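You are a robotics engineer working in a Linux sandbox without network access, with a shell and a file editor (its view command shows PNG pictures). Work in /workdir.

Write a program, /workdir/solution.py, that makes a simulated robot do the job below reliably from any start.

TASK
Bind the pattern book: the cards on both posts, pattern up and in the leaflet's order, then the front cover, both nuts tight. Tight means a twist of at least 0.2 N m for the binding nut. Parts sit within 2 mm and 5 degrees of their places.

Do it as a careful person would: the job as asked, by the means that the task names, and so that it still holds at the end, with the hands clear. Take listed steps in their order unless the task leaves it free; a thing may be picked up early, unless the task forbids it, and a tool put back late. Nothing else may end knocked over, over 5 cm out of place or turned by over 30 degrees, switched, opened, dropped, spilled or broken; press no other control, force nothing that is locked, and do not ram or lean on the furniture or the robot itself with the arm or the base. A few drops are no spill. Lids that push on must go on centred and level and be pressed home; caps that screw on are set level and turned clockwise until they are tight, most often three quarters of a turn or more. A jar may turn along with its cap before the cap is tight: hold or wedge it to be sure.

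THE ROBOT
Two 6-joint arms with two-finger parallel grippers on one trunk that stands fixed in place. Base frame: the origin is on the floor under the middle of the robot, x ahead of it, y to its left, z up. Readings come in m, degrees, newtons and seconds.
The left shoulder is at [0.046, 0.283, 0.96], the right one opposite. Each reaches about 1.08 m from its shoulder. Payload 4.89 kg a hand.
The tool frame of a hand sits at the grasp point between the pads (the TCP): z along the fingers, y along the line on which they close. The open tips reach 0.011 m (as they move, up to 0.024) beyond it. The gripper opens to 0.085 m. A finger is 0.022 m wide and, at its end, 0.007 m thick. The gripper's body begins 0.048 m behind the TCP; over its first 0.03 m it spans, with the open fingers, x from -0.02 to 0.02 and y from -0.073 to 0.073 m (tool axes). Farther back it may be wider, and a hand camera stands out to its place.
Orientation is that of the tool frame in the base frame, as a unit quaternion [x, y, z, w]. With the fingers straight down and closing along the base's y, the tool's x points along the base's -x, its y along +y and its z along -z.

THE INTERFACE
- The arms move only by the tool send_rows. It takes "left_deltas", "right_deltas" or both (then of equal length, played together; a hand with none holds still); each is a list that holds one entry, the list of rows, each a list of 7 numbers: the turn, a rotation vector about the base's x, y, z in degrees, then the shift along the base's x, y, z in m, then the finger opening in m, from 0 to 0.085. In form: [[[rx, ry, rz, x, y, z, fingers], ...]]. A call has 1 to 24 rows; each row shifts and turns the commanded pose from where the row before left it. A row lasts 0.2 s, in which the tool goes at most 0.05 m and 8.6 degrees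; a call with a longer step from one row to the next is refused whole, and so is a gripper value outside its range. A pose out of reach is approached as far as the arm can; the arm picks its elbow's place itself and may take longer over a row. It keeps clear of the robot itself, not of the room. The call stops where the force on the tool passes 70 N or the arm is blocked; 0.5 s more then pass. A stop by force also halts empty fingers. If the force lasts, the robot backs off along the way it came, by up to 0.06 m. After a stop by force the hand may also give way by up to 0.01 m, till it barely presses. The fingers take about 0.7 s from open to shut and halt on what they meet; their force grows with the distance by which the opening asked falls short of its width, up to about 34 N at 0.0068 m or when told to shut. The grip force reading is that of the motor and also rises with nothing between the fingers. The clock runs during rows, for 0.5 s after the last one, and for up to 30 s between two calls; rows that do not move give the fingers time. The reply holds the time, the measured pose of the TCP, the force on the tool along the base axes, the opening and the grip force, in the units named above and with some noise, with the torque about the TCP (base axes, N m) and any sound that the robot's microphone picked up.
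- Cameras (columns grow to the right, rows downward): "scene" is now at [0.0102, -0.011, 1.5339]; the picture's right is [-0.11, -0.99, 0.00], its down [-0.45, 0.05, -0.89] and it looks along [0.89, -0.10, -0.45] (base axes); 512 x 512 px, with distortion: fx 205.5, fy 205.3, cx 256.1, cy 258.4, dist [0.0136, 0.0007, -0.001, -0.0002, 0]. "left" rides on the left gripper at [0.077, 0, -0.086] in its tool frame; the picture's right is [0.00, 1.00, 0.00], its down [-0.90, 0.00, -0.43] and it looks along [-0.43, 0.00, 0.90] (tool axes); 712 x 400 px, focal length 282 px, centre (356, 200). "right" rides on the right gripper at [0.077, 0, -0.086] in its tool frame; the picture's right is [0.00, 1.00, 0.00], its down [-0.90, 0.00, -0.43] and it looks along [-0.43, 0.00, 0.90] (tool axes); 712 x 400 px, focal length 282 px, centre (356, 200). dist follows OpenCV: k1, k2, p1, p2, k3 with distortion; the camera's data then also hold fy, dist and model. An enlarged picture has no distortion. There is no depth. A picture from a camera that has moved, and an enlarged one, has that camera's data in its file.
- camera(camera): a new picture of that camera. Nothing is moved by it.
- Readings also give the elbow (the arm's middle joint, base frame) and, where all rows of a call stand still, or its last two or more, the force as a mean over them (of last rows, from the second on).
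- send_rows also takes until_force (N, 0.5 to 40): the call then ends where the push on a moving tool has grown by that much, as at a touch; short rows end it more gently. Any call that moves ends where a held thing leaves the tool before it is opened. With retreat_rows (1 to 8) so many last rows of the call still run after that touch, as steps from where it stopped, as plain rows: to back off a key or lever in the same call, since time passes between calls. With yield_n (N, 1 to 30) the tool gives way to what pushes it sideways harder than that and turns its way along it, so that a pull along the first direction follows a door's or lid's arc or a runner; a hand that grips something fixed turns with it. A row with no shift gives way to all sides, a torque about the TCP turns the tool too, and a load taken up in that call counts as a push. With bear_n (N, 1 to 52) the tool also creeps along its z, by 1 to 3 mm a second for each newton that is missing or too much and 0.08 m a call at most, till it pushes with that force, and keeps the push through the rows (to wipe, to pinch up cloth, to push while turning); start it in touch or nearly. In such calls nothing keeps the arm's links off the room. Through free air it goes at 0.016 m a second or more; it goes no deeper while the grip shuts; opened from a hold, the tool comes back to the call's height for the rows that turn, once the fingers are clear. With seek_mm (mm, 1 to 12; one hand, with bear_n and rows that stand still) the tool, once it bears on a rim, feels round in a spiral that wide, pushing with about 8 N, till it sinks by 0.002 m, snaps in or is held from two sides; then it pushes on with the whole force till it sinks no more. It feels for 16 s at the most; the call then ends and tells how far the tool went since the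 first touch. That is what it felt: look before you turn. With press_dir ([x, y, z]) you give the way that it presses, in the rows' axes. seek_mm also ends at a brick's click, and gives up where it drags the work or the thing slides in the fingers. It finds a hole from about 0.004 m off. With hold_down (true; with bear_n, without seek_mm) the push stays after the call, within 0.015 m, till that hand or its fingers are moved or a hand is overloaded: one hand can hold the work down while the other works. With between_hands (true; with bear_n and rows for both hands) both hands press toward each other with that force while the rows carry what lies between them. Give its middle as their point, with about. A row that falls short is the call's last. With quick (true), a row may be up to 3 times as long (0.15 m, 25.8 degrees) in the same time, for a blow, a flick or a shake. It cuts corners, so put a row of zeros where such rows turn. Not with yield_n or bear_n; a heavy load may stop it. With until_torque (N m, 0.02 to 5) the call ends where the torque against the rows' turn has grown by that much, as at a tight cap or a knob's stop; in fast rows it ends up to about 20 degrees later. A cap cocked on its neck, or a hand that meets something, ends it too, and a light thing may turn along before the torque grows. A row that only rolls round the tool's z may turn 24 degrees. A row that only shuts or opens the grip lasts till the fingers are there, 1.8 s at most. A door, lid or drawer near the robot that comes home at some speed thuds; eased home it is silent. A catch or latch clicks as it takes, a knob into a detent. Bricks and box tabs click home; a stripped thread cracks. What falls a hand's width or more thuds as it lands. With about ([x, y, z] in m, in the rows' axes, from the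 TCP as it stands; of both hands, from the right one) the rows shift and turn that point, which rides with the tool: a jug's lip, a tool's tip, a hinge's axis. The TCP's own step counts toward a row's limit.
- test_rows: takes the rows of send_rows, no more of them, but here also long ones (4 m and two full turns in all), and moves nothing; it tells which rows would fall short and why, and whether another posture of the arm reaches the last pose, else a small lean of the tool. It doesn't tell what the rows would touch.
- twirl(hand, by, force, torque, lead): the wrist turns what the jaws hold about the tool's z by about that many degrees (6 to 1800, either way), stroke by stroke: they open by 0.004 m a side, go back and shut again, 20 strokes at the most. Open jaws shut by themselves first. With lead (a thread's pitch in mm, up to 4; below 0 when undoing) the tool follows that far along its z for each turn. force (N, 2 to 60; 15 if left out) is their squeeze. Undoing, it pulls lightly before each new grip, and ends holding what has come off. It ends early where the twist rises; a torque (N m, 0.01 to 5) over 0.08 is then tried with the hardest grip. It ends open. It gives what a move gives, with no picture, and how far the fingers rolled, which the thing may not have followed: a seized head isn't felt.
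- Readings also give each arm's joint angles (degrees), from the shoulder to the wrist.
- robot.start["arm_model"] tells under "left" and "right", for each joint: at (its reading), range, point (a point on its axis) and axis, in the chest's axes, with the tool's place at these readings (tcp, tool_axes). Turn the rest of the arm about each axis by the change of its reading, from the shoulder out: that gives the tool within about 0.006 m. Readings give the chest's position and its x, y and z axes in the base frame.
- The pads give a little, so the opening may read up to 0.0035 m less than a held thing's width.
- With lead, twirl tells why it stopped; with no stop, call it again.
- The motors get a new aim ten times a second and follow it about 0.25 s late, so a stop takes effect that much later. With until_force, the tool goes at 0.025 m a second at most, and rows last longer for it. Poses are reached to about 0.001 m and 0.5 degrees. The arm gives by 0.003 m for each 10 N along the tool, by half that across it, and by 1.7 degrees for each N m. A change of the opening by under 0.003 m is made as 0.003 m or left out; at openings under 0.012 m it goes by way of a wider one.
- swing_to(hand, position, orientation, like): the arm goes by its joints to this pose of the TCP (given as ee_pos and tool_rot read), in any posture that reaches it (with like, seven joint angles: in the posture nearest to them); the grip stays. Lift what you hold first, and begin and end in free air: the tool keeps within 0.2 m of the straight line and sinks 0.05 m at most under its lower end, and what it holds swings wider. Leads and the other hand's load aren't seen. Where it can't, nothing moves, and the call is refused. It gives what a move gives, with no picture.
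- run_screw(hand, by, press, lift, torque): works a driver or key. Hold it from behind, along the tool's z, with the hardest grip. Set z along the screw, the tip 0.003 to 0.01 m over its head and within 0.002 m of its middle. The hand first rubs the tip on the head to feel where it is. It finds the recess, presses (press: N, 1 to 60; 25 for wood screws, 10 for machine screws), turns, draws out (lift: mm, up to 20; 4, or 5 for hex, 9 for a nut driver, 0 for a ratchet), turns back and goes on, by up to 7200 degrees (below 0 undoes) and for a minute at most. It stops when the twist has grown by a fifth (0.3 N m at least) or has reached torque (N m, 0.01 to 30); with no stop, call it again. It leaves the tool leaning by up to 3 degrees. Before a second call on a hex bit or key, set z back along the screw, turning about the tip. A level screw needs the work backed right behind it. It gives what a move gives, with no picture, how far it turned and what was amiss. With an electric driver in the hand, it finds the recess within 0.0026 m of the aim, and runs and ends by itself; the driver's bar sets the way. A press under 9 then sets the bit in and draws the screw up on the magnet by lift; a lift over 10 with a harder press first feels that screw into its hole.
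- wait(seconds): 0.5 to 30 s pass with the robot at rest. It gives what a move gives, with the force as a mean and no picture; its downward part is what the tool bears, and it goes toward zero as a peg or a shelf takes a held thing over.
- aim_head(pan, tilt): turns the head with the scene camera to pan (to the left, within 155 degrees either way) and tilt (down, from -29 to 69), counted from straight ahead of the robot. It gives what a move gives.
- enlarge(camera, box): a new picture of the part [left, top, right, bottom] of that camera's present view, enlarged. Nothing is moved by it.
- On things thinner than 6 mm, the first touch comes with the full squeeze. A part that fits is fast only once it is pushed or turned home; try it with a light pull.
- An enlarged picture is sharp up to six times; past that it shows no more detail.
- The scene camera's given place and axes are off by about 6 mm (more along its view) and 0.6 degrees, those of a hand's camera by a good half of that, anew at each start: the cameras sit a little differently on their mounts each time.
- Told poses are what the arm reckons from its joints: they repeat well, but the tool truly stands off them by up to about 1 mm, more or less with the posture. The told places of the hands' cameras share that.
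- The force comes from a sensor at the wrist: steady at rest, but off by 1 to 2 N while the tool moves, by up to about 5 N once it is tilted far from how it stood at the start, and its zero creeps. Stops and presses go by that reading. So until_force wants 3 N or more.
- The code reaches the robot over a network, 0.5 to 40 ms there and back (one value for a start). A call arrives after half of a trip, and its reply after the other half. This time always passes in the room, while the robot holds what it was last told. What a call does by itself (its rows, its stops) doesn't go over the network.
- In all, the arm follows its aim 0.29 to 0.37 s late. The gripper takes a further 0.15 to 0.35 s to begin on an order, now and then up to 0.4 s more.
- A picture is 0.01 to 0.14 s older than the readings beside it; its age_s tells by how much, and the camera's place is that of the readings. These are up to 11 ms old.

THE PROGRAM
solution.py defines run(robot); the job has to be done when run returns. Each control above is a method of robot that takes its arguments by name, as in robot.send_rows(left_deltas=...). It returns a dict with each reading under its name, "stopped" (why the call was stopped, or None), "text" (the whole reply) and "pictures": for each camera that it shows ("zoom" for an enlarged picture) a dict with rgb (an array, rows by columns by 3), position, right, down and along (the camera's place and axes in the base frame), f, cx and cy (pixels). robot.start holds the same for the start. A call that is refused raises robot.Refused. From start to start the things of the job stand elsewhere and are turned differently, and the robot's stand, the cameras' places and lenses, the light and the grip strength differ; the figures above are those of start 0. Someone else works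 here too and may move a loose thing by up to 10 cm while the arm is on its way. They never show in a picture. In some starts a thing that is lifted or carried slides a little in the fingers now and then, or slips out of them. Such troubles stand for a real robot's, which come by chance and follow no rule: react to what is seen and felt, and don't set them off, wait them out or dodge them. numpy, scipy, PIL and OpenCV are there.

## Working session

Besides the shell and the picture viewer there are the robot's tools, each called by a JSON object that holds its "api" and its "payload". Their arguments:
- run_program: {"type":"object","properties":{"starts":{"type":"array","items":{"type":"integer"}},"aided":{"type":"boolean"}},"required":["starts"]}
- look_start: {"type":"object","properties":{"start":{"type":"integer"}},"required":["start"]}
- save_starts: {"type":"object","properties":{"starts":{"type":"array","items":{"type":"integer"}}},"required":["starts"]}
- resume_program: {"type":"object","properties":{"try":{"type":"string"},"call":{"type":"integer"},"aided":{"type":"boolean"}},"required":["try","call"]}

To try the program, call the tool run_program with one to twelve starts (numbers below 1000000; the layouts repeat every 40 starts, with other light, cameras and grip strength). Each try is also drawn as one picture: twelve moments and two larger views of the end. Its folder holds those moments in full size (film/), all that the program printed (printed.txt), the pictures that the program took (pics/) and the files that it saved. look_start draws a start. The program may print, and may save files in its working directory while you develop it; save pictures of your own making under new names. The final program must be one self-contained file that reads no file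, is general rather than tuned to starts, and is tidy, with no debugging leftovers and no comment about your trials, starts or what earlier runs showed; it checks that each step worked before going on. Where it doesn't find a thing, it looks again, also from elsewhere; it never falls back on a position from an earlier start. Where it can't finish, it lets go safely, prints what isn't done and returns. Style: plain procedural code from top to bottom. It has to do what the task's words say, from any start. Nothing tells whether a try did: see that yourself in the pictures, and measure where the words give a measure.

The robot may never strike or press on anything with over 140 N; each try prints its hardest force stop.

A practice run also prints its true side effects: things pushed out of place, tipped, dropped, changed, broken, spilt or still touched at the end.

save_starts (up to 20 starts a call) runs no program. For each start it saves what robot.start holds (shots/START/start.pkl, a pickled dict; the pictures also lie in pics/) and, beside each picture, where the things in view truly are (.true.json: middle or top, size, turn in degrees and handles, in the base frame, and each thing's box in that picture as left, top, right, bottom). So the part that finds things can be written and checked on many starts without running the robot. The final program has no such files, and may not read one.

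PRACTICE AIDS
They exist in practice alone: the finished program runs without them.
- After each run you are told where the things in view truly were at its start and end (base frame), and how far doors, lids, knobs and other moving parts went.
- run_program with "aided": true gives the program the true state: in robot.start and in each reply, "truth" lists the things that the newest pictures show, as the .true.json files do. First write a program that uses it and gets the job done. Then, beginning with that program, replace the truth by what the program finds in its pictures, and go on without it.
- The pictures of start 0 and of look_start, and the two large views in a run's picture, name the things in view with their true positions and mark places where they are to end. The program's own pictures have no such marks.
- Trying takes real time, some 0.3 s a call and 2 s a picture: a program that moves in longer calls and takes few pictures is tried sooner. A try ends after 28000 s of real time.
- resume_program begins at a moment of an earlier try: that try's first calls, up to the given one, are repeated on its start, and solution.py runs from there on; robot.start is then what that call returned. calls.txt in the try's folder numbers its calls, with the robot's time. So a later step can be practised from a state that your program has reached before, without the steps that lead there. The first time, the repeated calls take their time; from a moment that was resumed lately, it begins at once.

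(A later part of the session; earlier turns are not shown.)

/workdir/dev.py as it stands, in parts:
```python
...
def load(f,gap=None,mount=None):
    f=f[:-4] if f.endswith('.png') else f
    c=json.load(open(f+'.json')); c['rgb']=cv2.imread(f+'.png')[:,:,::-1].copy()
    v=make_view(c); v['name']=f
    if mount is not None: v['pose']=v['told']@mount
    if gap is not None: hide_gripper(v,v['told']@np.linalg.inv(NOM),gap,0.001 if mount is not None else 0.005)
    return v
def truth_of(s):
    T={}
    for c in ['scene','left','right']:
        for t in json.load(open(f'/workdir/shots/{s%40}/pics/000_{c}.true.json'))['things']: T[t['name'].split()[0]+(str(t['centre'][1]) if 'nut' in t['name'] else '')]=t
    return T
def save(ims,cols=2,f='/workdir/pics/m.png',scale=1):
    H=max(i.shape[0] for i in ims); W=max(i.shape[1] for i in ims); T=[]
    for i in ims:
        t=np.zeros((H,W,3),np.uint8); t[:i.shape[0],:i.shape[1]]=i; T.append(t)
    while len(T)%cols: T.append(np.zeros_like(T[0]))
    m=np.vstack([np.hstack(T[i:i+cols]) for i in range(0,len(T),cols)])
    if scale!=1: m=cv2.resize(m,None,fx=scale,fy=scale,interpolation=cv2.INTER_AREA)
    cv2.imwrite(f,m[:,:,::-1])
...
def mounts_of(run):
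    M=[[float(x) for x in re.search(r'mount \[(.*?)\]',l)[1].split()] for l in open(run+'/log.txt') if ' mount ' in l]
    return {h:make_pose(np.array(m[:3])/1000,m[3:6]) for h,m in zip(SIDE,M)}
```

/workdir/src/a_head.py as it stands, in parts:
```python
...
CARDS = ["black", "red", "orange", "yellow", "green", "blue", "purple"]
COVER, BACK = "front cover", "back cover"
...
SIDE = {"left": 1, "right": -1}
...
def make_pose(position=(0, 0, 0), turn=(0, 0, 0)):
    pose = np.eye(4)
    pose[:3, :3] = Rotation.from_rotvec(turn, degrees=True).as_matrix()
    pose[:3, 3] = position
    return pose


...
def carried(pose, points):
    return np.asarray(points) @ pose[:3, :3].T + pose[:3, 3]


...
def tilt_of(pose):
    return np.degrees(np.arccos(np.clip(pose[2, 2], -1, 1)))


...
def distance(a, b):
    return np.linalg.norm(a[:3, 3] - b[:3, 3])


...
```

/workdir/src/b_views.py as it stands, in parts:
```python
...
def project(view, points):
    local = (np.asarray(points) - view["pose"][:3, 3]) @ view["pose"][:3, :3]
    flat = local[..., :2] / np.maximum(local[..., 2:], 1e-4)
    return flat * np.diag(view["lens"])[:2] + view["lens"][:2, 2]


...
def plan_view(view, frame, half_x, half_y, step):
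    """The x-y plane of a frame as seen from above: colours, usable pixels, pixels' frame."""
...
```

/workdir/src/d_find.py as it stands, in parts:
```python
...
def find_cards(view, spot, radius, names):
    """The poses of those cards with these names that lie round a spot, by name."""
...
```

```bash
cd /workdir && grep -n 'plan nut' runs/015_start48/log.txt | head -2; awk '/plan nut/{p=1} p' runs/015_start48/log.txt | grep -v 'stroke False\|   nut' | cut -c1-190 | head -60
```

```text
205: 224  342.3 plan nut left 0 -19 96
237: 254  384.4 plan nut left 0 -19 96
 224  342.3 plan nut left 0 -19 96
 227  345.6    book [0.8993 0.0815 0.7635] -89.07 0.65
 231  350.9 TRUE binding bindin err [ 0.6  1.  -0.4] yaw 151.0 tilt 0.0/0
 235  357.8 gripped 0.0252 19.3 [0.2, 0.1, -0.6]
 238  361.0 TRUE held bindin err [ 0.2  1.3 -0.7] yaw 132.9 tilt 1.1/1 slid [-0.3 -0.8  1. ] [0.2 0.9 0. ]
 239  362.5 TRUE aligned bindin [0.915, 0.123, 0.815] -152.0 1 back [([0.9, 0.08, 0.783], -90.0)]
 240  365.1 lowered 0.0066 [0.1, 0.0, 0.2]
 242  366.1 TRUE held bindin err [ 0.9  0.9 -0.8] yaw 132.8 tilt 0.3/1 slid [-0.2 -0.7  1.1] [ 0.5  0.7 -0. ]
 243  368.0 TRUE aligned bindin [0.914, 0.123, 0.815] -152.0 0 back [([0.9, 0.08, 0.783], -90.0)]
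 244  370.3 lowered 0.0051 [0.8, -0.2, -0.1]
 246  371.4 TRUE held bindin err [ 0.7  0.7 -0.5] yaw 132.9 tilt 0.4/0 slid [-0.4 -0.8  0.8] [0.2 0.8 0. ]
 247  372.9 TRUE aligned bindin [0.914, 0.123, 0.815] -152.0 1 back [([0.9, 0.08, 0.783], -90.0)]
 248  375.3 lowered 0.0054 [0.8, -0.2, 0.2]
 249  376.3 PRINT nut: the nut doesn't go onto its post
 254  384.4 plan nut left 0 -19 96
 257  385.9    book [0.8995 0.0816 0.7638] -88.92 0.67
 261  391.3 TRUE binding bindin err [ 0.2  0.9 -0.6] yaw 152.0 tilt 0.0/0
 265  397.9 gripped 0.0252 18.7 [-0.1, 0.0, -0.3]
 268  401.2 TRUE held bindin err [-0.1  0.4 -1.1] yaw 133.7 tilt 0.6/0 slid [-0.6 -0.3  1.2] [0.2 0.7 0. ]
 269  402.7 TRUE aligned bindin [0.915, 0.123, 0.815] -153.0 1 back [([0.9, 0.08, 0.783], -90.0)]
 270  406.5 lowered 0.0116 [0.9, -0.5, 0.1]
 273  411.8 plan nut left 0 -19 96
 276  415.3 TRUE binding bindin err [ 1.   0.3 -1.5] yaw -111.0 tilt 0.0/0 over seat [ 2.3 -0.6  5.2]
 331  548.0 stroke True 138 0.8038 0.0259 [0.1, -0.7, 0.2] [0.04, -0.07, -0.12]
 335  556.3 tight 0.3 0.31 True 26 32.4 [-0.8, 0.1, -0.7] [0.12, 0.0, -0.13]
 336  557.9 tight held 0.19 zero 0.0 turned 34 [0.1, -0.2, -0.4] [0.03, -0.05, 0.19]
 340  563.3 tight 0.3 0.32 True 4 32.5 [-0.7, -0.3, -0.4] [0.03, -0.04, -0.23]
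 341  564.9 tight held 0.26 zero 0.0 turned 11 [1.3, -1.5, -0.6] [-0.01, -0.1, 0.26]
 343  567.4 plan nut left 0 -19 96
 346  569.1 TRUE binding bindin err [ 1.1  1.1 -0.7] yaw -174.0 tilt 0.0/0 over seat [ 3.4 -0.8  0. ]
 346  569.1 plan nut left 10 -24 56
 349  570.7    book [0.9003 0.082  0.7636] -90.29 0.74
 353  575.8 TRUE binding bindin err [ 0.5  1.1 -0.1] yaw 90.0 tilt 0.0/0
 357  582.3 gripped 0.0256 18.6 [-0.5, -0.3, 0.2]
 360  585.4 TRUE held bindin err [ 0.1  1.8 -0.4] yaw 66.2 tilt 1.2/0 slid [ 0.2 -1.1  1. ] [ 0.2  1.1 -0. ]
 361  586.9 TRUE aligned bindin [0.917, 0.038, 0.814] -90.0 1 back [([0.901, 0.08, 0.783], -91.0)]
 362  590.6 lowered 0.0109 [0.0, 0.3, 0.2]
 365  595.0 plan nut left 10 -24 56
 368  597.4 TRUE binding bindin err [ 0.2  1.  -1.2] yaw 147.0 tilt 0.0/0 over seat [ 1.  -0.9  5.6]
 465  777.2 stroke True 98 0.8036 0.0259 [-0.3, -0.4, 0.5] [0.17, -0.07, -0.1]
 470  785.9 tight 0.3 0.31 True 23 32.8 [1.1, -0.9, -0.5] [0.1, -0.04, -0.1]
 471  787.5 tight held 0.22 zero 0.0 turned 30 [-0.3, -0.8, -0.3] [0.16, -0.06, 0.22]
 475  792.9 tight 0.3 0.29 True 1 32.5 [1.4, -1.4, -0.9] [0.18, -0.17, -0.25]
 476  794.6 tight held 0.27 zero -0.01 turned 8 [1.1, -2.7, -0.2] [0.09, -0.11, 0.26]
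 478  797.0 plan nut left 10 -24 56
 481  798.7 TRUE binding bindin err [ 0.   0.7 -1. ] yaw 128.0 tilt 0.0/0 over seat [ 0.9 -1.2 -0.1]
 482  802.5 PRINT The book is bound: black, purple, blue, green, yellow, orange, red, front cover, both nuts tight.
 482  802.5 PRINT time 802.5
```

```bash
cd /workdir && for s in 43 47 49 57; do echo == $s; grep 'tight\|stroke True\|over seat\|plan nut' runs/015_start$s/log.txt | grep -v PRINT | uniq -f2 | cut -c1-150; done
```

```text
== 43
 222  358.5 plan nut left 0 -19 96
 246  394.5 TRUE binding bindin err [ 1.2  0.1 -1.2] yaw 109.0 tilt 0.0/0 over seat [0.4 0.7 5.1]
 304  550.9 stroke True 142 0.8042 0.0256 [1.2, -0.1, 0.6] [-0.07, 0.06, -0.05]
 308  560.8 tight 0.3 0.32 True 43 21.1 [0.9, -0.5, -0.2] [-0.01, 0.1, -0.11]
 309  562.4 tight held 0.13 zero 0.01 turned 51 [-0.5, 1.0, 0.2] [-0.06, -0.07, 0.14]
 313  572.5 tight 0.3 0.36 False 71 20.6 [-0.8, 1.1, 1.1] [0.02, 0.04, 0.16]
 318  581.7 tight 0.27 0.3 True 44 20.7 [-0.8, 0.2, 0.7] [0.05, 0.04, -0.13]
 319  583.4 tight held 0.14 zero -0.01 turned 53 [0.9, 0.3, 0.9] [-0.04, 0.09, 0.13]
 321  585.9 plan nut left 0 -19 96
 324  587.5 TRUE binding bindin err [ 1.2  0.7 -1. ] yaw 41.0 tilt 0.0/0 over seat [ 1.5  0.2 -0.7]
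 324  587.5 plan nut left 10 -24 56
 346  617.9 TRUE binding bindin err [ 0.1  0.7 -0.8] yaw 173.0 tilt 0.0/0 over seat [ 0.7 -0.5  5.3]
 439  816.8 stroke True 111 0.8043 0.0256 [-0.6, -0.8, 1.9] [0.04, -0.15, -0.03]
 443  827.9 tight 0.3 0.3 False 72 21.3 [-1.0, -1.2, 1.0] [0.06, -0.07, 0.1]
 447  835.3 tight 0.3 0.29 True 25 20.8 [-0.2, -1.2, 0.9] [0.03, -0.08, -0.05]
 448  836.9 tight held 0.12 zero -0.02 turned 33 [1.0, -1.4, 1.3] [0.07, -0.08, 0.1]
 452  846.8 tight 0.27 0.27 False 72 20.5 [-1.4, -1.0, 0.6] [0.08, -0.12, 0.11]
 456  853.9 tight 0.27 0.26 True 24 21.1 [0.6, -1.6, 0.9] [0.04, 0.06, -0.08]
 457  855.6 tight held 0.12 zero -0.01 turned 32 [0.5, -0.7, 0.7] [0.06, 0.05, 0.11]
 459  858.1 plan nut left 10 -24 56
 462  859.9 TRUE binding bindin err [ 0.2  0.9 -0.5] yaw 146.0 tilt 0.0/0 over seat [ 0.7 -0.3 -0.3]
== 47
 187  298.5 plan nut left 0 -23 96
 214  342.1 TRUE binding bindin err [ 0.8 -0.1 -0.8] yaw -173.0 tilt 0.0/0 over seat [-0.7  0.6  5.8]
 269  479.4 stroke True 142 0.804 0.0252 [0.7, -1.1, 0.8] [-0.02, 0.02, -0.08]
 273  489.6 tight 0.3 0.3 True 52 25.6 [-0.1, 0.3, -0.2] [-0.09, -0.03, -0.08]
 274  491.2 tight held 0.17 zero 0.01 turned 58 [-0.5, 0.7, 0.2] [0.01, -0.04, 0.18]
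 278  498.6 tight 0.3 0.28 True 25 25.4 [-1.1, 0.4, 0.5] [-0.07, -0.09, -0.04]
 279  500.3 tight held 0.14 zero 0.02 turned 33 [-0.1, 0.7, 0.3] [-0.11, 0.0, 0.16]
 281  502.9 plan nut left 0 -23 96
 284  504.9 TRUE binding bindin err [ 0.6  0.4 -0.4] yaw 115.0 tilt 0.0/0 over seat [0.1 0.1 0.2]
 284  504.9 plan nut right 0 27 96
 307  542.1 TRUE binding bindin err [ 0.4 -0.9  0.3] yaw -175.0 tilt 0.0/0 over seat [ 1.3 -1.   5.5]
 367  696.7 stroke True 170 0.8053 0.0252 [-0.2, 1.4, -0.6] [0.01, -0.1, -0.12]
 371  705.9 tight 0.3 0.28 True 42 26.0 [-0.9, 2.1, -0.9] [-0.11, -0.11, -0.09]
 372  707.6 tight held 0.21 zero 0.0 turned 48 [-1.6, 1.0, -0.9] [-0.02, 0.01, 0.21]
 376  714.1 tight 0.3 0.26 True 16 25.3 [-0.7, 0.6, -0.7] [0.01, 0.02, -0.09]
 377  715.8 tight held 0.18 zero -0.02 turned 23 [-2.1, 1.6, -1.0] [-0.03, -0.04, 0.16]
 379  718.3 plan nut right 0 27 96
 382  720.3 TRUE binding bindin err [-0.3 -1.8  0.6] yaw 117.0 tilt 0.0/0 over seat [ 0.7 -0.9 -0.2]
== 49
 181  265.4 plan nut left 0 -15 96
 203  297.4 TRUE binding bindin err [-0.6 -0.5 -1. ] yaw 19.0 tilt 0.0/0 over seat [-1.4  0.2  6.4]
 254  426.6 stroke True 138 0.8038 0.0252 [-1.9, 0.1, -0.5] [0.06, -0.15, -0.11]
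 258  435.3 tight 0.3 0.31 True 43 39.5 [-1.6, 0.8, -0.3] [-0.01, -0.07, -0.22]
 259  436.9 tight held 0.23 zero 0.01 turned 49 [-0.5, 0.0, -0.7] [0.02, -0.06, 0.24]
 263  442.3 tight 0.3 0.29 True 3 39.8 [-1.8, 0.8, -0.4] [0.02, -0.03, -0.32]
 264  444.8 tight held 0.07 zero 0.01 turned 10 [-0.6, -0.5, -0.3] [0.07, -0.06, 0.08]
 266  448.2 plan nut left 0 -15 96
 269  449.9 TRUE binding bindin err [ 0.4 -1.1 -1. ] yaw -51.0 tilt 0.0/0 over seat [-0.4 -0.4  0.4]
 269  449.9 plan nut left 0 -20 96
 291  480.3 TRUE binding bindin err [ 0.5 -0.6 -1.3] yaw -173.0 tilt 0.0/0 over seat [ 1.5 -0.1  6.2]
 345  612.6 stroke True 148 0.8034 0.0252 [0.1, 0.1, 0.0] [0.02, -0.02, -0.09]
 349  621.1 tight 0.3 0.29 True 27 40.0 [-0.2, 0.6, -1.0] [-0.08, -0.14, -0.07]
 350  622.7 tight held 0.25 zero -0.01 turned 34 [-0.8, 0.0, -0.2] [-0.02, -0.07, 0.24]
 354  628.1 tight 0.3 0.3 True 4 39.7 [0.3, 0.7, -0.3] [-0.04, -0.07, -0.27]
 355  629.8 tight held 0.31 zero -0.01 turned 11 [-0.4, -0.4, -0.7] [0.0, -0.03, 0.3]
 357  632.2 plan nut left 0 -20 96
 360  634.0 TRUE binding bindin err [-0.1 -0.3 -1.4] yaw 127.0 tilt 0.0/0 over seat [ 1.  -0.8  0.1]
== 57
 182  289.6 plan nut left 0 -21 96
 207  330.1 TRUE binding bindin err [-1.   1.2 -0.1] yaw -173.0 tilt 0.0/0 over seat [-0.5 -0.4  5.6]
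 258  462.8 stroke True 154 0.8048 0.0253 [0.5, 0.4, 0.3] [-0.08, -0.14, -0.11]
 262  471.3 tight 0.3 0.29 True 22 40.4 [-1.0, 0.4, 1.5] [-0.03, -0.13, -0.1]
 263  473.0 tight held 0.29 zero -0.02 turned 29 [-0.5, -0.8, 0.2] [0.1, -0.1, 0.27]
 267  478.5 tight 0.3 0.29 True 2 40.7 [-2.0, 0.7, 0.7] [-0.03, -0.17, -0.18]
 268  480.2 tight held 0.32 zero -0.01 turned 9 [-0.3, 0.7, 0.1] [-0.06, -0.03, 0.31]
 270  482.9 plan nut left 0 -21 96
 273  484.7 TRUE binding bindin err [-0.5  1.   0.1] yaw 125.0 tilt 0.0/0 over seat [ 0.   0.4 -0.2]
 273  484.7 plan nut left 0 -27 96
 295  516.6 TRUE binding bindin err [-0.6  1.  -0.5] yaw -174.0 tilt 0.0/0 over seat [-0.1  0.1  5.9]
 350  655.7 stroke True 157 0.8043 0.0253 [0.5, -0.5, -0.5] [-0.03, -0.19, -0.16]
 354  663.7 tight 0.3 0.34 True 21 40.8 [-0.3, 0.7, 1.3] [-0.1, -0.15, -0.2]
 355  665.4 tight held 0.26 zero -0.01 turned 28 [-0.7, 0.0, -0.7] [0.01, -0.09, 0.25]
 359  670.9 tight 0.3 0.25 True 1 40.5 [0.1, 1.0, 0.1] [-0.19, -0.05, -0.14]
 360  672.6 tight held 0.35 zero -0.02 turned 8 [0.3, 0.9, 0.0] [-0.11, -0.02, 0.33]
 362  675.3 plan nut left 0 -27 96
 365  677.1 TRUE binding bindin err [-1.4  1.5  0.1] yaw 130.0 tilt 0.0/0 over seat [0.  0.6 0.5]
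```

```bash
cd /workdir && cat > t8.py <<'EOF'
from dev import *
R='runs/015_start55'
f=sorted(glob.glob(R+'/pics/*_left.png')); g=sorted(glob.glob(R+'/pics/*_right.png'))
save([cv2.imread(x)[:,:,::-1] for x in (f[4],g[4])],cols=2)
EOF
python3 t8.py
```

```text
(no output)
```

View /workdir/pics/m.png

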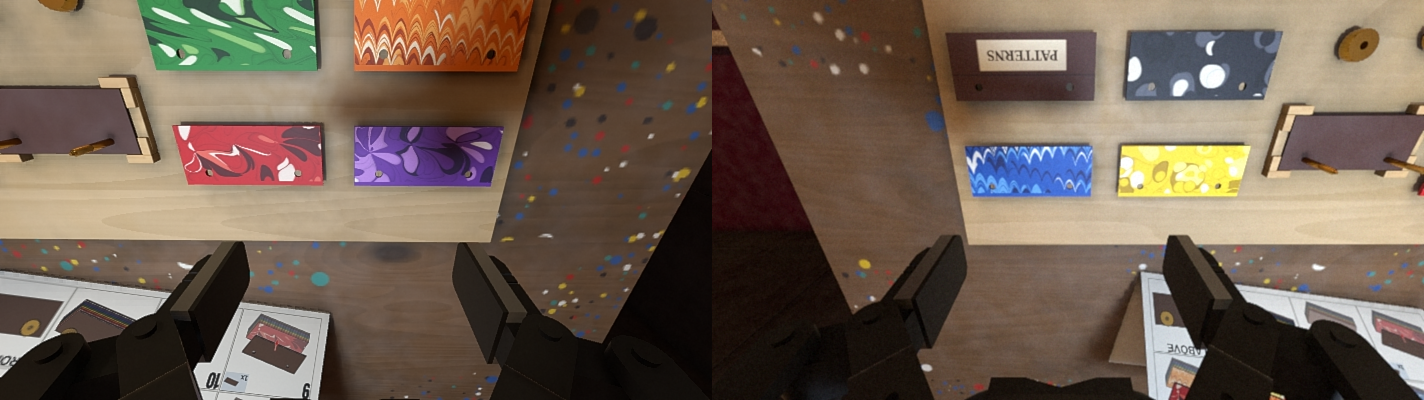

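```bash
cd /workdir && cat > solution.py <<'EOF'
import numpy as np
def run(robot):
    def s(rows,**k): return robot.send_rows(left_deltas=[rows],**k)
    def nut():
        r=robot.camera(camera='left')
        return [t['yaw'] for t in r['truth'] if 'nut' in t['name'] and t['centre'][2]>0.78]
    print('nut',nut())
    s([[0,0,0,0,0,0,0.038]])
    s([[0,0,20,0,0,0,0.038]]*4+[[0,0,0,0,0,0,0.038]])
    r=s([[0,0,0,0,0,0,0]]*3); print(r['left_moment'],r['left_grip_force'],nut())
    out=[]
    for i in range(44):
        r=s([[0,0,-2,0,0,0,0]])
        out.append(f"{2*i+2}:{r['left_moment'][2]:.2f}/{r['left_finger_gap']*1000:.1f}/{r['left_grip_force']:.0f}"+(str(nut()) if i%2 else ''))
    print(*out)
    print(r['text'][-700:])
    s([[0,0,0,0,0,0,0.038]]); print(nut())
    r=robot.twirl(hand='left',by=60,force=60,torque=0.3,lead=1)
    print(r['text'][-900:],nut())
EOF
```

```text
(no output)
```

{"api": "resume_program", "payload": {"try": "015_start43", "call": 304, "aided": true}}

```text
start 43: the program ran to its end; ended at 609 s after 75 calls; force stops 0; side effects: none; picture: runs/016_start43/film.png
truly, at the start (base frame, m): black pattern card middle [0.831, -0.085, 0.762], turned -90.0 degrees; purple pattern card middle [0.931, 0.405, 0.762], turned -90.0 degrees; blue pattern card middle [0.931, -0.245, 0.762], turned -90.0 degrees; green pattern card middle [0.831, 0.245, 0.762], turned -90.0 degrees; yellow pattern card middle [0.931, -0.085, 0.762], turned -90.0 degrees; orange pattern card middle [0.831, 0.405, 0.762], turned -90.0 degrees; red pattern card middle [0.931, 0.245, 0.762], turned -90.0 degrees; front cover middle [0.831, -0.245, 0.763], turned -90.0 degrees; binding nut middle [0.812, 0.133, 0.76], turned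 -117.0 degrees; binding nut middle [0.823, 0.032, 0.76], turned -13.0 degrees
truly, at the end (base frame, m): black pattern card middle [0.901, 0.08, 0.766], turned -91.0 degrees; purple pattern card middle [0.9, 0.08, 0.769], turned -91.0 degrees; blue pattern card middle [0.901, 0.08, 0.772], turned -91.0 degrees; green pattern card middle [0.901, 0.081, 0.775], turned -91.0 degrees; yellow pattern card middle [0.901, 0.081, 0.778], turned -91.0 degrees; orange pattern card middle [0.901, 0.081, 0.781], turned -91.0 degrees; red pattern card middle [0.901, 0.08, 0.784], turned -90.0 degrees; front cover middle [0.901, 0.08, 0.788], turned -91.0 degrees; binding nut middle [0.812, 0.133, 0.76], turned -117.0 degrees; binding nut middle [0.917, 0.122, 0.797], turned -44.0 degrees; back cover middle [0.901, 0.08, 0.783], turned -91.0 degrees; kit board middle [0.881, 0.08, 0.752], turned -90.0 degrees; leaflet middle [1.175, 0.056, 0.873], turned -96.0 degrees
nut [-16.0]
[-0.04, 0.04, 0.0] 20.7 [-16.0]
2:0.14/26.0/20 4:0.12/26.0/21[-18.0] 6:0.13/26.0/21 8:0.12/26.0/21[-19.0] 10:0.09/26.0/22 12:0.05/25.6/21[-19.0] 14:0.08/25.6/21 16:0.03/25.2/20[-19.0] 18:0.11/25.2/21 20:0.12/25.2/22[-20.0] 22:0.18/25.2/21 24:0.16/25.2/21[-23.0] 26:0.18/25.2/21 28:0.17/25.2/21[-26.0] 30:0.16/25.2/21 32:0.18/25.2/20[-30.0] 34:0.22/25.2/21 36:0.23/25.2/21[-33.0] 38:0.27/25.2/21 40:0.29/25.2/20[-37.0] 42:0.30/25.2/21 44:0.30/25.2/21[-40.0] 46:0.18/25.6/20 48:0.21/25.6/21[-40.0] 50:0.18/25.6/21 52:0.15/26.0/20[-41.0] 54:0.15/26.0/21 56:0.13/26.0/20[-41.0] 58:0.12/26.0/21 60:0.07/26.0/21[-41.0] 62:0.12/25.6/21 64:0.09/25.6/21[-41.0] 66:0.06/25.6/20 68:0.08/25.2/21[-41.0] 70:0.13/25.2/21 72:0.19/25.2/21[-42.0] 74:0.22/25.2/20 76:0.26/25.2/21[-42.0] 78:0.27/25.6/21 80:0.12/25.6/21[-43.0] 82:0.22/25.6/21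 84:0.19/25.6/21[-43.0] 86:0.18/26.0/21 88:0.11/26.0/20[-43.0]
orce: [-0.1, -0.3, 0.2]
left_moment: [0.04, 0.0, 0.11]
left_finger_gap: 0.026
left_grip_force: 20.2
left_joint angles: [10.8, 73.2, 0.0, 20.5, 93.6, 90.4, -61.5]
left_elbow: [0.4581, 0.337, 1.0831]
right_ee_pos: [0.4995, -0.4503, 1.0]
right_tool_rot: [-0.001, 1.0, 0.002, 0.001]
right_wrist_force: [0.1, 0.0, -1.4]
right_moment: [-0.01, 0.01, -0.02]
right_finger_gap: 0.0848
right_grip_force: 0.1
right_joint angles: [-21.8, -6.3, 0.0, 117.3, 111.0, 89.7, -21.9]
right_elbow: [0.019, -0.396, 1.3819]
left joints allow a turn about the tool's z of: [110.0, -230.0]
chest position: [0.0003, 0.0, 0.9599]
chest axes: [[1.0, 0.0, -0.0001], [0.0, 1.0, 0.0], [0.0001, 0.0, 1.0]]
head pan, tilt: [0.1, 39.9]
[-43.0]
time: 608.6
left_ee_pos: [0.9179, 0.1222, 0.8154]
left_tool_rot: [0.915, 0.404, 0.001, 0.001]
left_wrist_force: [-0.5, 0.4, 0.6]
left_mean force: [-0.17, 0.12, 0.25]
left_moment: [-0.08, -0.08, -0.01]
left_finger_gap: 0.0388
left_grip_force: 0.0
left_joint angles: [10.7, 73.0, 0.0, 20.9, 94.0, 90.1, -121.7]
left_elbow: [0.4579, 0.338, 1.084]
right_ee_pos: [0.4994, -0.4503, 1.0]
right_tool_rot: [-0.001, 1.0, 0.002, 0.001]
right_wrist_force: [0.3, 0.2, -1.0]
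right_mean force: [-0.05, 0.26, -1.17]
right_moment: [-0.04, 0.04, -0.03]
right_finger_gap: 0.0848
right_grip_force: 0.0
right_joint angles: [-21.8, -6.3, 0.0, 117.3, 111.0, 89.7, -21.9]
right_elbow: [0.019, -0.396, 1.3819]
chest position: [0.0002, 0.0, 0.9599]
chest axes: [[1.0, 0.0, 0.0], [0.0, 1.0, 0.0], [0.0, 0.0, 1.0]]
head pan, tilt: [0.1, 39.9]
fingers rolled: 60.0
strokes: 1 [-44.0]
```

```bash
cd /workdir && ls runs/015_start55/pics | sed -n '30,60p' | tr '\n' ' '; cat > t8.py <<'EOF'
from dev import *
R='runs/015_start55'
f=[x for x in sorted(glob.glob(R+'/pics/*.png')) if 'zoom' not in x]
f=f[-20:-14]
print(f)
save([cv2.imread(x)[:,:,::-1] for x in f],cols=3,scale=0.7)
EOF
python3 t8.py; sed -n '167,204p' runs/015_start55/log.txt | cut -c1-100
```

```text
036_left.png 039_zoom.json 039_zoom.png 041_zoom.json 041_zoom.png 043_left.json 043_left.png 053_zoom.json 053_zoom.png 062_zoom.json 062_zoom.png 064_zoom.json 064_zoom.png 067_left.json 067_left.png 076_zoom.json 076_zoom.png 084_zoom.json 084_zoom.png 088_right.json 088_right.png 105_zoom.json 105_zoom.png 107_left.json 107_left.png 115_zoom.json 115_zoom.png 123_zoom.json 123_zoom.png 125_left.json 125_left.png ['runs/015_start55/pics/188_left.png', 'runs/015_start55/pics/190_left.png', 'runs/015_start55/pics/192_left.png', 'runs/015_start55/pics/194_left.png', 'runs/015_start55/pics/197_left.png', 'runs/015_start55/pics/199_left.png']
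 157  255.2    name red orange [0.3 2.8]
 157  255.2    name board yellow [1.5 1.6]
 157  255.2    name yellow orange [1.  1.9]
 157  255.2    name red orange [0.2 2.7]
 157  255.2    name yellow orange [0.7 2. ]
 157  255.2    name board front cover [1.9 2.7]
 157  255.2    name board orange [1.6 1.9]
 157  255.2    name board front cover [0.9 1.9]
 157  255.2    name front cover board [0.9 1.1]
 157  255.2    label 1.03
 159  259.7    name yellow orange [0.7 2. ]
 159  259.7    name yellow board [1.3 1.7]
 159  259.7    name orange board [1.7 1.8]
 159  259.7    card [0.8657 0.0835 0.7625] -179.8 5.0 0.49 0.29
 159  259.7    card [0.8653 0.0845 0.7629] 1.2 4.0 0.47 0.43
 159  259.7    name board yellow [1.3 1.7]
 159  259.7    name orange board [1.5 2.2]
 159  259.7    card [0.8663 0.1214 0.7658] -176.5 4.0 0.39 0.24
 159  259.7    card [0.8664 0.1207 0.7648] 3.6 3.7 0.39 0.1
 159  259.7    name orange board [1.8 1.9]
 159  259.7    card [0.8063 0.1173 0.7689] -179.5 1.1 0.51 0.12
 159  259.7    card [0.8063 0.1168 0.7691] 0.5 1.0 0.51 0.04
 159  259.7    name front cover board [1.8 2.2]
 159  259.7    label 0.99
 159  259.7    name orange board [1.6 2. ]
 159  259.7    card [0.761  0.1187 0.766 ] -3.0 4.8 0.35 0.1
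 159  259.7    card [0.7625 0.1183 0.7662] 176.8 4.2 0.35 0.2
 159  259.7    name board front cover [1.7 2.6]
 159  259.7    name board front cover [0.5 1.6]
 161  266.3    name red orange [0.4 2.7]
 161  266.3    name board yellow [1.4 1.7]
 161  266.3    name yellow orange [1.  1.9]
 161  266.3    name yellow orange [0.7 2. ]
 161  266.3    name red orange [0.2 2.7]
 161  266.3    name board front cover [1.9 2.8]
 161  266.3    name board yellow [1.5 2. ]
 161  266.3    name front cover board [0.9 1.1]
 161  266.3    label 1.03
```

```bash
cd /workdir && cat > t8.py <<'EOF'
from dev import *
R='runs/015_start55'
f=[x for x in sorted(glob.glob(R+'/pics/*.png')) if 'zoom' not in x and 156<=int(x.split('/')[-1][:3])<=168]
print(f)
save([cv2.imread(x)[:,:,::-1] for x in f[:6]],cols=3,scale=0.7)
EOF
python3 t8.py
```

```text
['runs/015_start55/pics/168_left.png']
```

```bash
cd /workdir && cat > t8.py <<'EOF'
from dev import *
R='runs/015_start55'
f=[x for x in sorted(glob.glob(R+'/pics/*.png')) if 'zoom' not in x and 'scene' not in x]
print([x.split('/')[-1][:5] for x in f])
f=f[-20:]
save([cv2.imread(x)[:,:,::-1] for x in f[:6]],cols=3,scale=0.7)
EOF
python3 t8.py
```

```text
['000_l', '000_r', '008_l', '011_l', '013_l', '015_l', '018_l', '022_r', '025_r', '027_r', '029_r', '032_r', '036_l', '043_l', '067_l', '088_r', '107_l', '125_l', '130_l', '151_r', '168_l', '188_l', '190_l', '192_l', '194_l', '197_l', '199_l', '202_r', '206_l', '208_l', '211_r', '213_r', '217_l', '219_l', '221_l', '223_l', '227_r', '230_l', '232_l', '236_r', '238_r']
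```

```bash
cd /workdir && cat > t8.py <<'EOF'
from dev import *
R='runs/015_start55'
save([cv2.imread(f'{R}/pics/{x}_left.png')[:,:,::-1] for x in (125,188,192,194,197,199)],cols=3,scale=0.7)
EOF
python3 t8.py
```

```text
(no output)
```

View /workdir/pics/m.png

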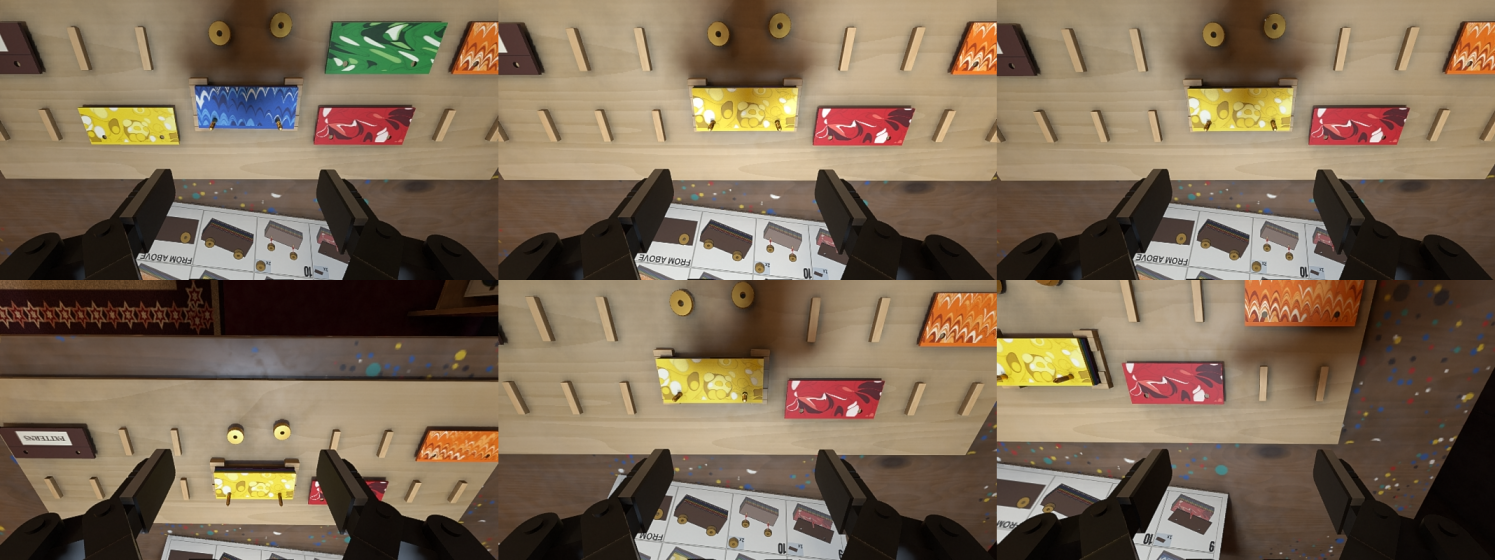

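```bash
cd /workdir && cat > t9.py <<'EOF'
from dev import *
for R in sorted(glob.glob('runs/015_*')):
    s=int(R[-2:]); T=truth_of(s); c=np.array(T['black']['centre'])+[0.07,0.165,0]
    hand='l'; out=[]
    for l in open(R+'/log.txt'):
        m=re.search(r'plan .*?(left|right)',l)
        if m: hand=m[1][0]+('N' if 'nut' in l else '')
        m=re.search(r'book \[(.*?)\] (\S+) (\S+)',l)
        if m:
            p=np.array([float(x) for x in m[1].split()]); e=(p-[c[0],c[1],0.765])*1000
            out.append(f"{hand}({e[0]:.1f},{e[1]:.1f},{e[2]:.1f},{float(m[2])+90:.1f})")
    print(s,*out[:1],*out[2::3][:3],'|',*[o for o in out if 'N' in o])
EOF
python3 t9.py; grep -h 'lowered True' runs/015_*/log.txt | cut -c1-80 | head -20; grep -h 'aligned bindin' runs/015_*/log.txt | cut -c25-120
```

```text
42 l(0.3,-0.4,-2.0,-0.4) l(0.3,0.7,-1.5,-0.0) l(0.3,1.1,-0.9,0.2) l(0.2,0.9,-1.1,-0.0) | lN(0.4,0.7,-0.8,-0.5) lN(0.0,1.1,-1.6,-0.7)
43 l(-1.3,-1.8,2.1,-0.1) l(0.3,0.4,-0.8,0.2) l(0.3,0.6,-0.6,-0.0) l(0.2,0.4,0.5,-0.0) | lN(-0.2,0.4,-0.8,0.1) lN(-0.6,1.2,-0.7,0.1)
44 l(-0.7,0.3,-0.5,0.4) l(-0.2,0.6,-0.6,0.0) l(-0.5,0.0,-0.4,0.2) l(-0.4,0.2,-1.4,0.1) | lN(0.0,0.3,-1.1,0.1) lN(-1.3,0.3,-0.9,-0.3)
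46 l(1.2,0.6,0.0,0.0) l(-1.3,-0.4,-2.2,0.1) r(1.2,0.1,0.6,0.2) r(1.3,0.4,-0.2,0.0) | lN(-0.9,-0.2,-2.6,0.1) rN(0.3,0.8,0.1,-0.3)
47 l(0.2,-1.6,0.6,-0.1) l(1.2,0.1,-0.6,0.3) r(0.2,-1.0,0.5,0.3) r(0.1,-1.6,0.1,0.4) | lN(0.4,0.3,-1.1,-0.1) rN(-0.4,-0.8,0.3,-0.7)
48 l(-1.3,-0.1,0.1,0.3) l(0.9,1.2,-1.5,0.0) l(0.8,1.1,-1.5,-0.1) l(0.2,1.2,-1.2,-0.2) | lN(-1.7,1.5,-1.5,0.9) lN(-1.5,1.6,-1.2,1.1) lN(-0.7,2.0,-1.4,-0.3)
49 l(-0.1,-0.5,-1.0,0.1) l(0.2,-1.4,-2.6,0.1) l(-0.1,-1.1,-1.2,0.2) l(0.7,-1.4,-2.5,-0.1) | lN(0.3,-0.5,-1.9,-0.8) lN(-0.5,-0.3,-2.0,-0.8)
50 l(0.9,-0.7,0.1,-0.4) l(1.7,-0.6,-0.9,-1.3) l(1.3,-0.9,0.1,-0.4) l(1.2,-1.6,-1.3,-0.5) | lN(0.7,-0.3,-0.6,-1.0) lN(0.7,-0.9,-1.0,-0.7)
53 l(-0.6,-0.6,-0.3,0.2) l(0.5,0.0,-1.3,0.1) r(-0.3,-0.6,-0.6,0.3) r(-0.2,-0.6,-0.8,0.4) | lN(0.4,0.0,-1.8,0.0) rN(-0.8,-0.2,-0.4,-0.3)
54 l(0.6,0.5,0.4,0.3) l(-1.0,-0.5,-1.4,0.0) r(0.8,0.5,0.3,0.3) r(0.3,0.8,0.0,0.2) | lN(-0.8,0.3,-1.8,0.1) rN(0.6,0.8,-0.1,-0.9)
55 l(-0.1,0.7,-1.3,-0.2) l(0.1,0.7,-1.7,0.2) l(0.1,0.8,-1.5,0.1) |
57 l(0.7,1.3,0.4,-0.1) l(-0.1,0.5,-0.7,-0.2) r(0.6,1.2,0.2,-0.1) r(0.9,1.3,0.1,-0.2) | lN(-0.6,0.6,-0.2,-0.1) lN(-1.3,1.0,-0.9,-0.1)
 bindin [0.818, 0.221, 0.814] -90.0 1 back [([0.801, 0.18, 0.783], -90.0)]
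 bindin [0.816, 0.139, 0.815] -106.0 0 back [([0.801, 0.18, 0.783], -91.0)]
 bindin [0.915, 0.122, 0.815] -13.0 0 back [([0.9, 0.08, 0.783], -90.0)]
 bindin [0.916, 0.038, 0.815] -116.0 0 back [([0.901, 0.08, 0.783], -91.0)]
 bindin [0.818, 0.172, 0.815] -65.0 0 back [([0.801, 0.13, 0.783], -90.0)]
 bindin [0.816, 0.088, 0.814] -90.0 1 back [([0.801, 0.13, 0.783], -91.0)]
 bindin [0.818, 0.072, 0.814] -105.0 1 back [([0.801, 0.03, 0.783], -90.0)]
 bindin [0.818, 0.072, 0.814] -105.0 1 back [([0.801, 0.03, 0.783], -90.0)]
 bindin [0.817, -0.011, 0.815] 17.0 1 back [([0.801, 0.03, 0.783], -91.0)]
 bindin [0.867, 0.071, 0.814] -91.0 1 back [([0.851, 0.03, 0.783], -90.0)]
 bindin [0.866, -0.011, 0.815] -89.0 0 back [([0.851, 0.03, 0.783], -91.0)]
 bindin [0.915, 0.123, 0.815] -152.0 1 back [([0.9, 0.08, 0.783], -90.0)]
 bindin [0.914, 0.123, 0.815] -152.0 0 back [([0.9, 0.08, 0.783], -90.0)]
 bindin [0.914, 0.123, 0.815] -152.0 1 back [([0.9, 0.08, 0.783], -90.0)]
 bindin [0.915, 0.123, 0.815] -153.0 1 back [([0.9, 0.08, 0.783], -90.0)]
 bindin [0.917, 0.038, 0.814] -90.0 1 back [([0.901, 0.08, 0.783], -91.0)]
 bindin [0.818, 0.221, 0.814] 76.0 1 back [([0.801, 0.18, 0.783], -90.0)]
 bindin [0.816, 0.139, 0.815] -91.0 0 back [([0.801, 0.18, 0.783], -91.0)]
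 bindin [0.818, 0.221, 0.815] -90.0 0 back [([0.801, 0.18, 0.783], -90.0)]
 bindin [0.816, 0.138, 0.815] -91.0 0 back [([0.801, 0.18, 0.783], -91.0)]
 bindin [0.867, 0.072, 0.814] -91.0 1 back [([0.851, 0.03, 0.783], -90.0)]
 bindin [0.866, -0.012, 0.816] -14.0 1 back [([0.851, 0.03, 0.783], -91.0)]
 bindin [0.917, 0.073, 0.814] 6.0 1 back [([0.901, 0.031, 0.783], -90.0)]
 bindin [0.917, -0.011, 0.815] -90.0 1 back [([0.901, 0.03, 0.783], -91.0)]
 bindin [0.818, 0.122, 0.815] -90.0 0 back [([0.801, 0.08, 0.783], -90.0)]
 bindin [0.817, 0.038, 0.815] -90.0 1 back [([0.801, 0.08, 0.783], -91.0)]
```

```bash
cd /workdir && grep -B3 -A3 'lowered 0.00[0-8]' runs/015_start46/log.txt | grep -v '   nut' | cut -c1-150; grep -H 'TRUE held' runs/015_*/log.txt | python3 -c "
import sys,re
for l in sys.stdin:
    m=re.search(r'slid \[(.*?)\] \[(.*?)\]',l); a=[float(x) for x in m[1].split()]; b=[float(x) for x in m[2].split()]
    if max(map(abs,a))>2.5 or max(map(abs,b))>4: print(l[9:170].rstrip().replace('/log.txt',''))
"; grep -H 'STOP\|SOUND' runs/015_*/log.txt | cut -c9-200 | head; grep -H 'like' runs/015_*/log.txt | awk '$NF<0.72' | head
```

```text
 197  305.1 TRUE held bindin err [-1.8 -0.1 -1.4] yaw 80.3 tilt 1.0/0 slid [ 0.4 -0.4  0.8] [0.1 0.7 0. ]
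 198  306.7 TRUE aligned bindin [0.818, 0.072, 0.814] -105.0 1 back [([0.801, 0.03, 0.783], -90.0)]
 199  309.0 lowered 0.0056 [0.5, 0.4, -0.9]
 201  310.0 TRUE held bindin err [-2.1 -0.3 -0.7] yaw 80.3 tilt 0.3/1 slid [ 0.4 -0.3  0.6] [0.1 1.2 0. ]
 202  311.6 TRUE aligned bindin [0.818, 0.072, 0.814] -105.0 1 back [([0.801, 0.03, 0.783], -90.0)]
start43: 215  349.5 TRUE held front  err [ 0.7  0.2 -0.2] yaw -0.1 tilt 0.7/1 slid [-0.7 -0.9  3.2] [-0.3 -0.4 -0.1]
start44:  82  129.7 TRUE held blue p err [1.  1.7 0.7] yaw -0.3 tilt 1.2/1 slid [ 0.1 -0.8  5.8] [-0.1  1.2 -0.1]
start44: 175  253.8 TRUE held front  err [-0.2  0.4 -0.1] yaw 0.4 tilt 0.3/0 slid [-1.6  0.5  4.2] [-0.1 -0.2  0.2]
start46: 155  241.9 TRUE held red pa err [-1.4 -0.2 -2.4] yaw -0.3 tilt 0.5/0 slid [-0.3  0.9  2.8] [0.6 0.3 0.3]
start47: 160  255.2 TRUE held red pa err [ 0.7  0.6 -1.5] yaw 0.2 tilt 0.1/0 slid [ 0.  -1.1  2.6] [ 0.1  0.2 -0. ]
start48: 165  257.2 TRUE held orange err [ 1.2  0.2 -0.7] yaw 0.5 tilt 0.4/1 slid [-0.  -1.1  4.5] [-0.1 -0.5 -0.1]
start49: 155  232.5 TRUE held red pa err [-0.1 -1.1 -1.2] yaw -0.4 tilt 0.6/1 slid [-0.   0.1  7.5] [ 0.1 -0.3  0. ]
start55:  61   98.1 TRUE held purple err [ 0.5  0.6 -1. ] yaw 0.1 tilt 0.3/0 slid [-0.2  0.2  3.2] [0.2 0.  0.1]
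start55:  93  153.2 TRUE held blue p err [-0.5  0.6 -0.5] yaw -0.4 tilt 0.4/0 slid [-0.7 -0.   2.7] [-0.4  0.3  0.6]
runs/015_start43/log.txt:  49   84.9 like 0.69
```

```bash
cd /workdir && grep -B6 -A7 'slid \[-0.   0.1  7.5' runs/015_start49/log.txt | cut -c1-150; grep -B6 -A3 '5.8\] \[' runs/015_start44/log.txt | cut -c1-150; sed -n '146,158p' runs/015_start49/calls.txt;  sed -n '118,131p' runs/015_start49/calls.txt
```

```text
 146  220.2    book [0.8011 0.1794 0.7636] -90.12 0.67
 148  223.1    card [0.8308 0.3442 0.7626] -89.8 0.8 0.96 0.9
 148  223.1 like 0.94
 148  223.1 TRUE red red pa err [-0.2 -0.8 -0.9] yaw 0.2 tilt 0.8/0 height 0.7635
 152  229.2 gripped 0.056 18.5 [-1.0, 0.3, 0.2]
 155  232.5    card [0.8009 0.1789 0.8173] -90.4 0.6 0.99 0.94
 155  232.5 TRUE held red pa err [-0.1 -1.1 -1.2] yaw -0.4 tilt 0.6/1 slid [-0.   0.1  7.5] [ 0.1 -0.3  0. ]
 157  235.0 TRUE aligned red pa [0.802, 0.18, 0.81] -90.0 0 back [([0.801, 0.18, 0.783], -90.0)]
 158  237.3 lowered False 0.0236 [-0.5, 0.2, -0.2]
 160  239.8 plan red left seat [0.    0.    0.011] 0
 162  241.5    card [0.8017 0.1793 0.7842] -90.2 0.6 0.97 0.69
 162  241.5 like 0.88
 162  241.5 TRUE red red pa err [-0.3 -0.7 -1.3] yaw -0.2 tilt 0.6/0 seated [ 0.6 -0.1 -0.3]
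 162  241.5 plan front cover left seat [0.    0.    0.011] 0
  73  116.8    book [0.8018 0.1312 0.7652] -90.24 0.86
  75  119.4    card [ 0.8317 -0.1939  0.7648] -90.0 0.3 0.97 0.98
  75  119.4 like 0.96
  75  119.4 TRUE blue blue p err [0.7 1.1 1.3] yaw -0.0 tilt 0.3/0 height 0.7644
  79  125.6 gripped 0.056 17.4 [-1.0, -0.6, 2.7]
  82  129.7    card [0.803  0.1307 0.8192] -90.3 1.2 0.97 1.0
  82  129.7 TRUE held blue p err [1.  1.7 0.7] yaw -0.3 tilt 1.2/1 slid [ 0.1 -0.8  5.8] [-0.1  1.2 -0.1]
  84  132.3 TRUE aligned blue p [0.801, 0.129, 0.81] -90.0 0 back [([0.801, 0.13, 0.783], -90.0)]
  85  135.4 lowered False 0.0344 [-0.1, 0.2, 0.1]
  87  137.9 plan blue right seat [ 0.002 -0.     0.012] 5
146 220.2 s enlarge
147 223.1 s send_rows
148 223.1 s camera
149 224.4 s send_rows
150 225.7 s send_rows
151 227.9 s send_rows
152 229.2 s send_rows
153 230.8 s send_rows
154 232.5 s send_rows
155 232.5 s enlarge
156 234.0 s send_rows
157 235.0 s send_rows
158 237.3 s send_rows
118 183.7 s send_rows
119 185.0 s send_rows
120 186.0 s send_rows
121 187.1 s send_rows
122 189.5 s send_rows
123 190.8 s send_rows
124 192.0 s send_rows
125 193.8 s send_rows
126 193.8 s enlarge
127 195.3 s send_rows
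128 195.3 s enlarge
129 198.1 s send_rows
130 198.1 s camera
131 200.2 s send_rows
```

```bash
cd /workdir && cat > t10.py <<'EOF'
from dev import *
import dev
dev.note=lambda *a:None
def marks_of(view,frame,hx,hy):
    rgb,free,grid=plan_view(view,frame,hx,hy,0.0005)
    gray=cv2.createCLAHE(3,(max(1,round(hx/0.03)),max(1,round(hy/0.03)))).apply(rgb.sum(axis=2).__floordiv__(3).astype(np.uint8)) if CL else cv2.cvtColor(rgb,cv2.COLOR_RGB2GRAY)
    keys,looks=cv2.SIFT_create(contrastThreshold=0.015).detectAndCompute(gray,free)
    return carried(grid,[(*k.pt,0) for k in keys]),looks
def match(view,marks,face):
    pts,looks=face
    pairs=[(a.queryIdx,a.trainIdx) for a,b in cv2.BFMatcher().knnMatch(looks,marks[1],k=2) if a.distance<0.85*b.distance]
    if len(pairs)<8: return None,0
    i,j=np.array(pairs).T; px=project(view,marks[0][j])
    H,inl=cv2.findHomography(pts[i,:2]*1000,px,cv2.RANSAC,2.0)
    if H is None: return None,0
    inl=inl.ravel()>0
    ok,r,t=cv2.solvePnP(pts[i][inl]*[1,1,0],px[inl],view['lens'],None,flags=cv2.SOLVEPNP_SQPNP)
    return view['pose']@make_pose(t.ravel(),np.degrees(r.ravel())),len(set(j[inl]))
for CL in (0,):
  for R in ('runs/015_start42','runs/015_start47','runs/015_start54'):
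    s=int(R[-2:]); T=truth_of(s); M=mounts_of(R); c=np.array(T['black']['centre'])+[0.05,0.165,0]
    for h in SIDE:
        F=sorted(glob.glob(R+f'/pics/*_{h}.png')); v=load(F[4],0.085,M[h]); spot=[c[0],c[1]+SIDE[h]*0.2,0.764]
        C=find_cards(v,spot,0.3,CARDS+[COVER]); faces={}
        for n,p in C.items():
            pts,looks=marks_of(v,p,0.065,0.028); faces[n]=(carried(np.linalg.inv(p),pts),looks)
        res={n:[] for n in C}
        for f in F[1:4]+F[5:6]:
            w=load(f,0.085,M[h]); t0=time.time(); mk=marks_of(w,make_pose(spot),0.25,0.25)
            for n in C:
                p,k=match(w,mk,faces[n])
                res[n].append('-' if p is None else f"{k}:{distance(p,C[n])*1000:.0f}mm/{tilt_of(p):.0f}")
        for n in C: print(s,n[:5],len(faces[n][0]),*res[n],round(time.time()-t0,1))
EOF
python3 t10.py
```

```text
42 purpl 80 5:10mm/4 16:1mm/2 5:225mm/118 17:1mm/0 0.4
42 orang 248 28:1mm/1 45:0mm/0 9:20mm/19 32:0mm/0 0.4
42 green 136 20:5mm/2 12:4mm/9 24:3mm/6 12:10mm/7 0.4
42 red 127 26:6mm/2 33:2mm/1 32:1mm/3 19:3mm/5 0.4
42 blue 312 39:0mm/0 111:1mm/1 49:0mm/1 97:1mm/0 0.4
42 yello 227 65:2mm/1 87:0mm/1 76:0mm/2 35:2mm/1 0.4
42 black 109 7:6mm/2 8:4mm/3 18:5mm/4 6:7mm/12 0.4
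47 purpl 188 25:7mm/2 61:1mm/1 23:1mm/4 57:2mm/0 0.4
47 orang 446 52:2mm/0 133:1mm/1 19:2mm/3 109:1mm/0 0.4
47 red 183 43:0mm/0 59:1mm/1 31:3mm/1 23:1mm/1 0.4
47 green 158 33:7mm/2 21:7mm/4 26:6mm/3 20:9mm/3 0.4
47 blue 180 25:5mm/2 80:1mm/0 27:0mm/2 67:1mm/0 0.3
47 yello 110 29:2mm/1 46:1mm/1 47:1mm/1 29:3mm/1 0.3
47 black 48 4:297mm/39 10:6mm/2 5:135mm/50 - 0.3
47 front 94 18:4mm/2 28:3mm/1 5:62mm/60 38:8mm/2 0.3
54 purpl 106 23:3mm/3 41:1mm/1 10:1mm/1 28:4mm/1 0.3
54 orang 304 60:1mm/1 58:1mm/1 24:2mm/3 36:1mm/0 0.3
54 green 110 25:4mm/1 8:3mm/29 29:3mm/2 24:7mm/3 0.3
54 red 142 41:1mm/1 51:2mm/2 46:1mm/3 23:1mm/2 0.3
54 blue 358 28:2mm/2 105:1mm/1 31:1mm/1 95:2mm/1 0.4
54 yello 256 37:3mm/0 86:1mm/1 64:1mm/2 44:1mm/1 0.4
54 black 121 10:6mm/1 8:6mm/4 16:3mm/3 13:6mm/4 0.4
54 front 138 29:3mm/3 48:2mm/0 2:554mm/128 58:8mm/1 0.4
```

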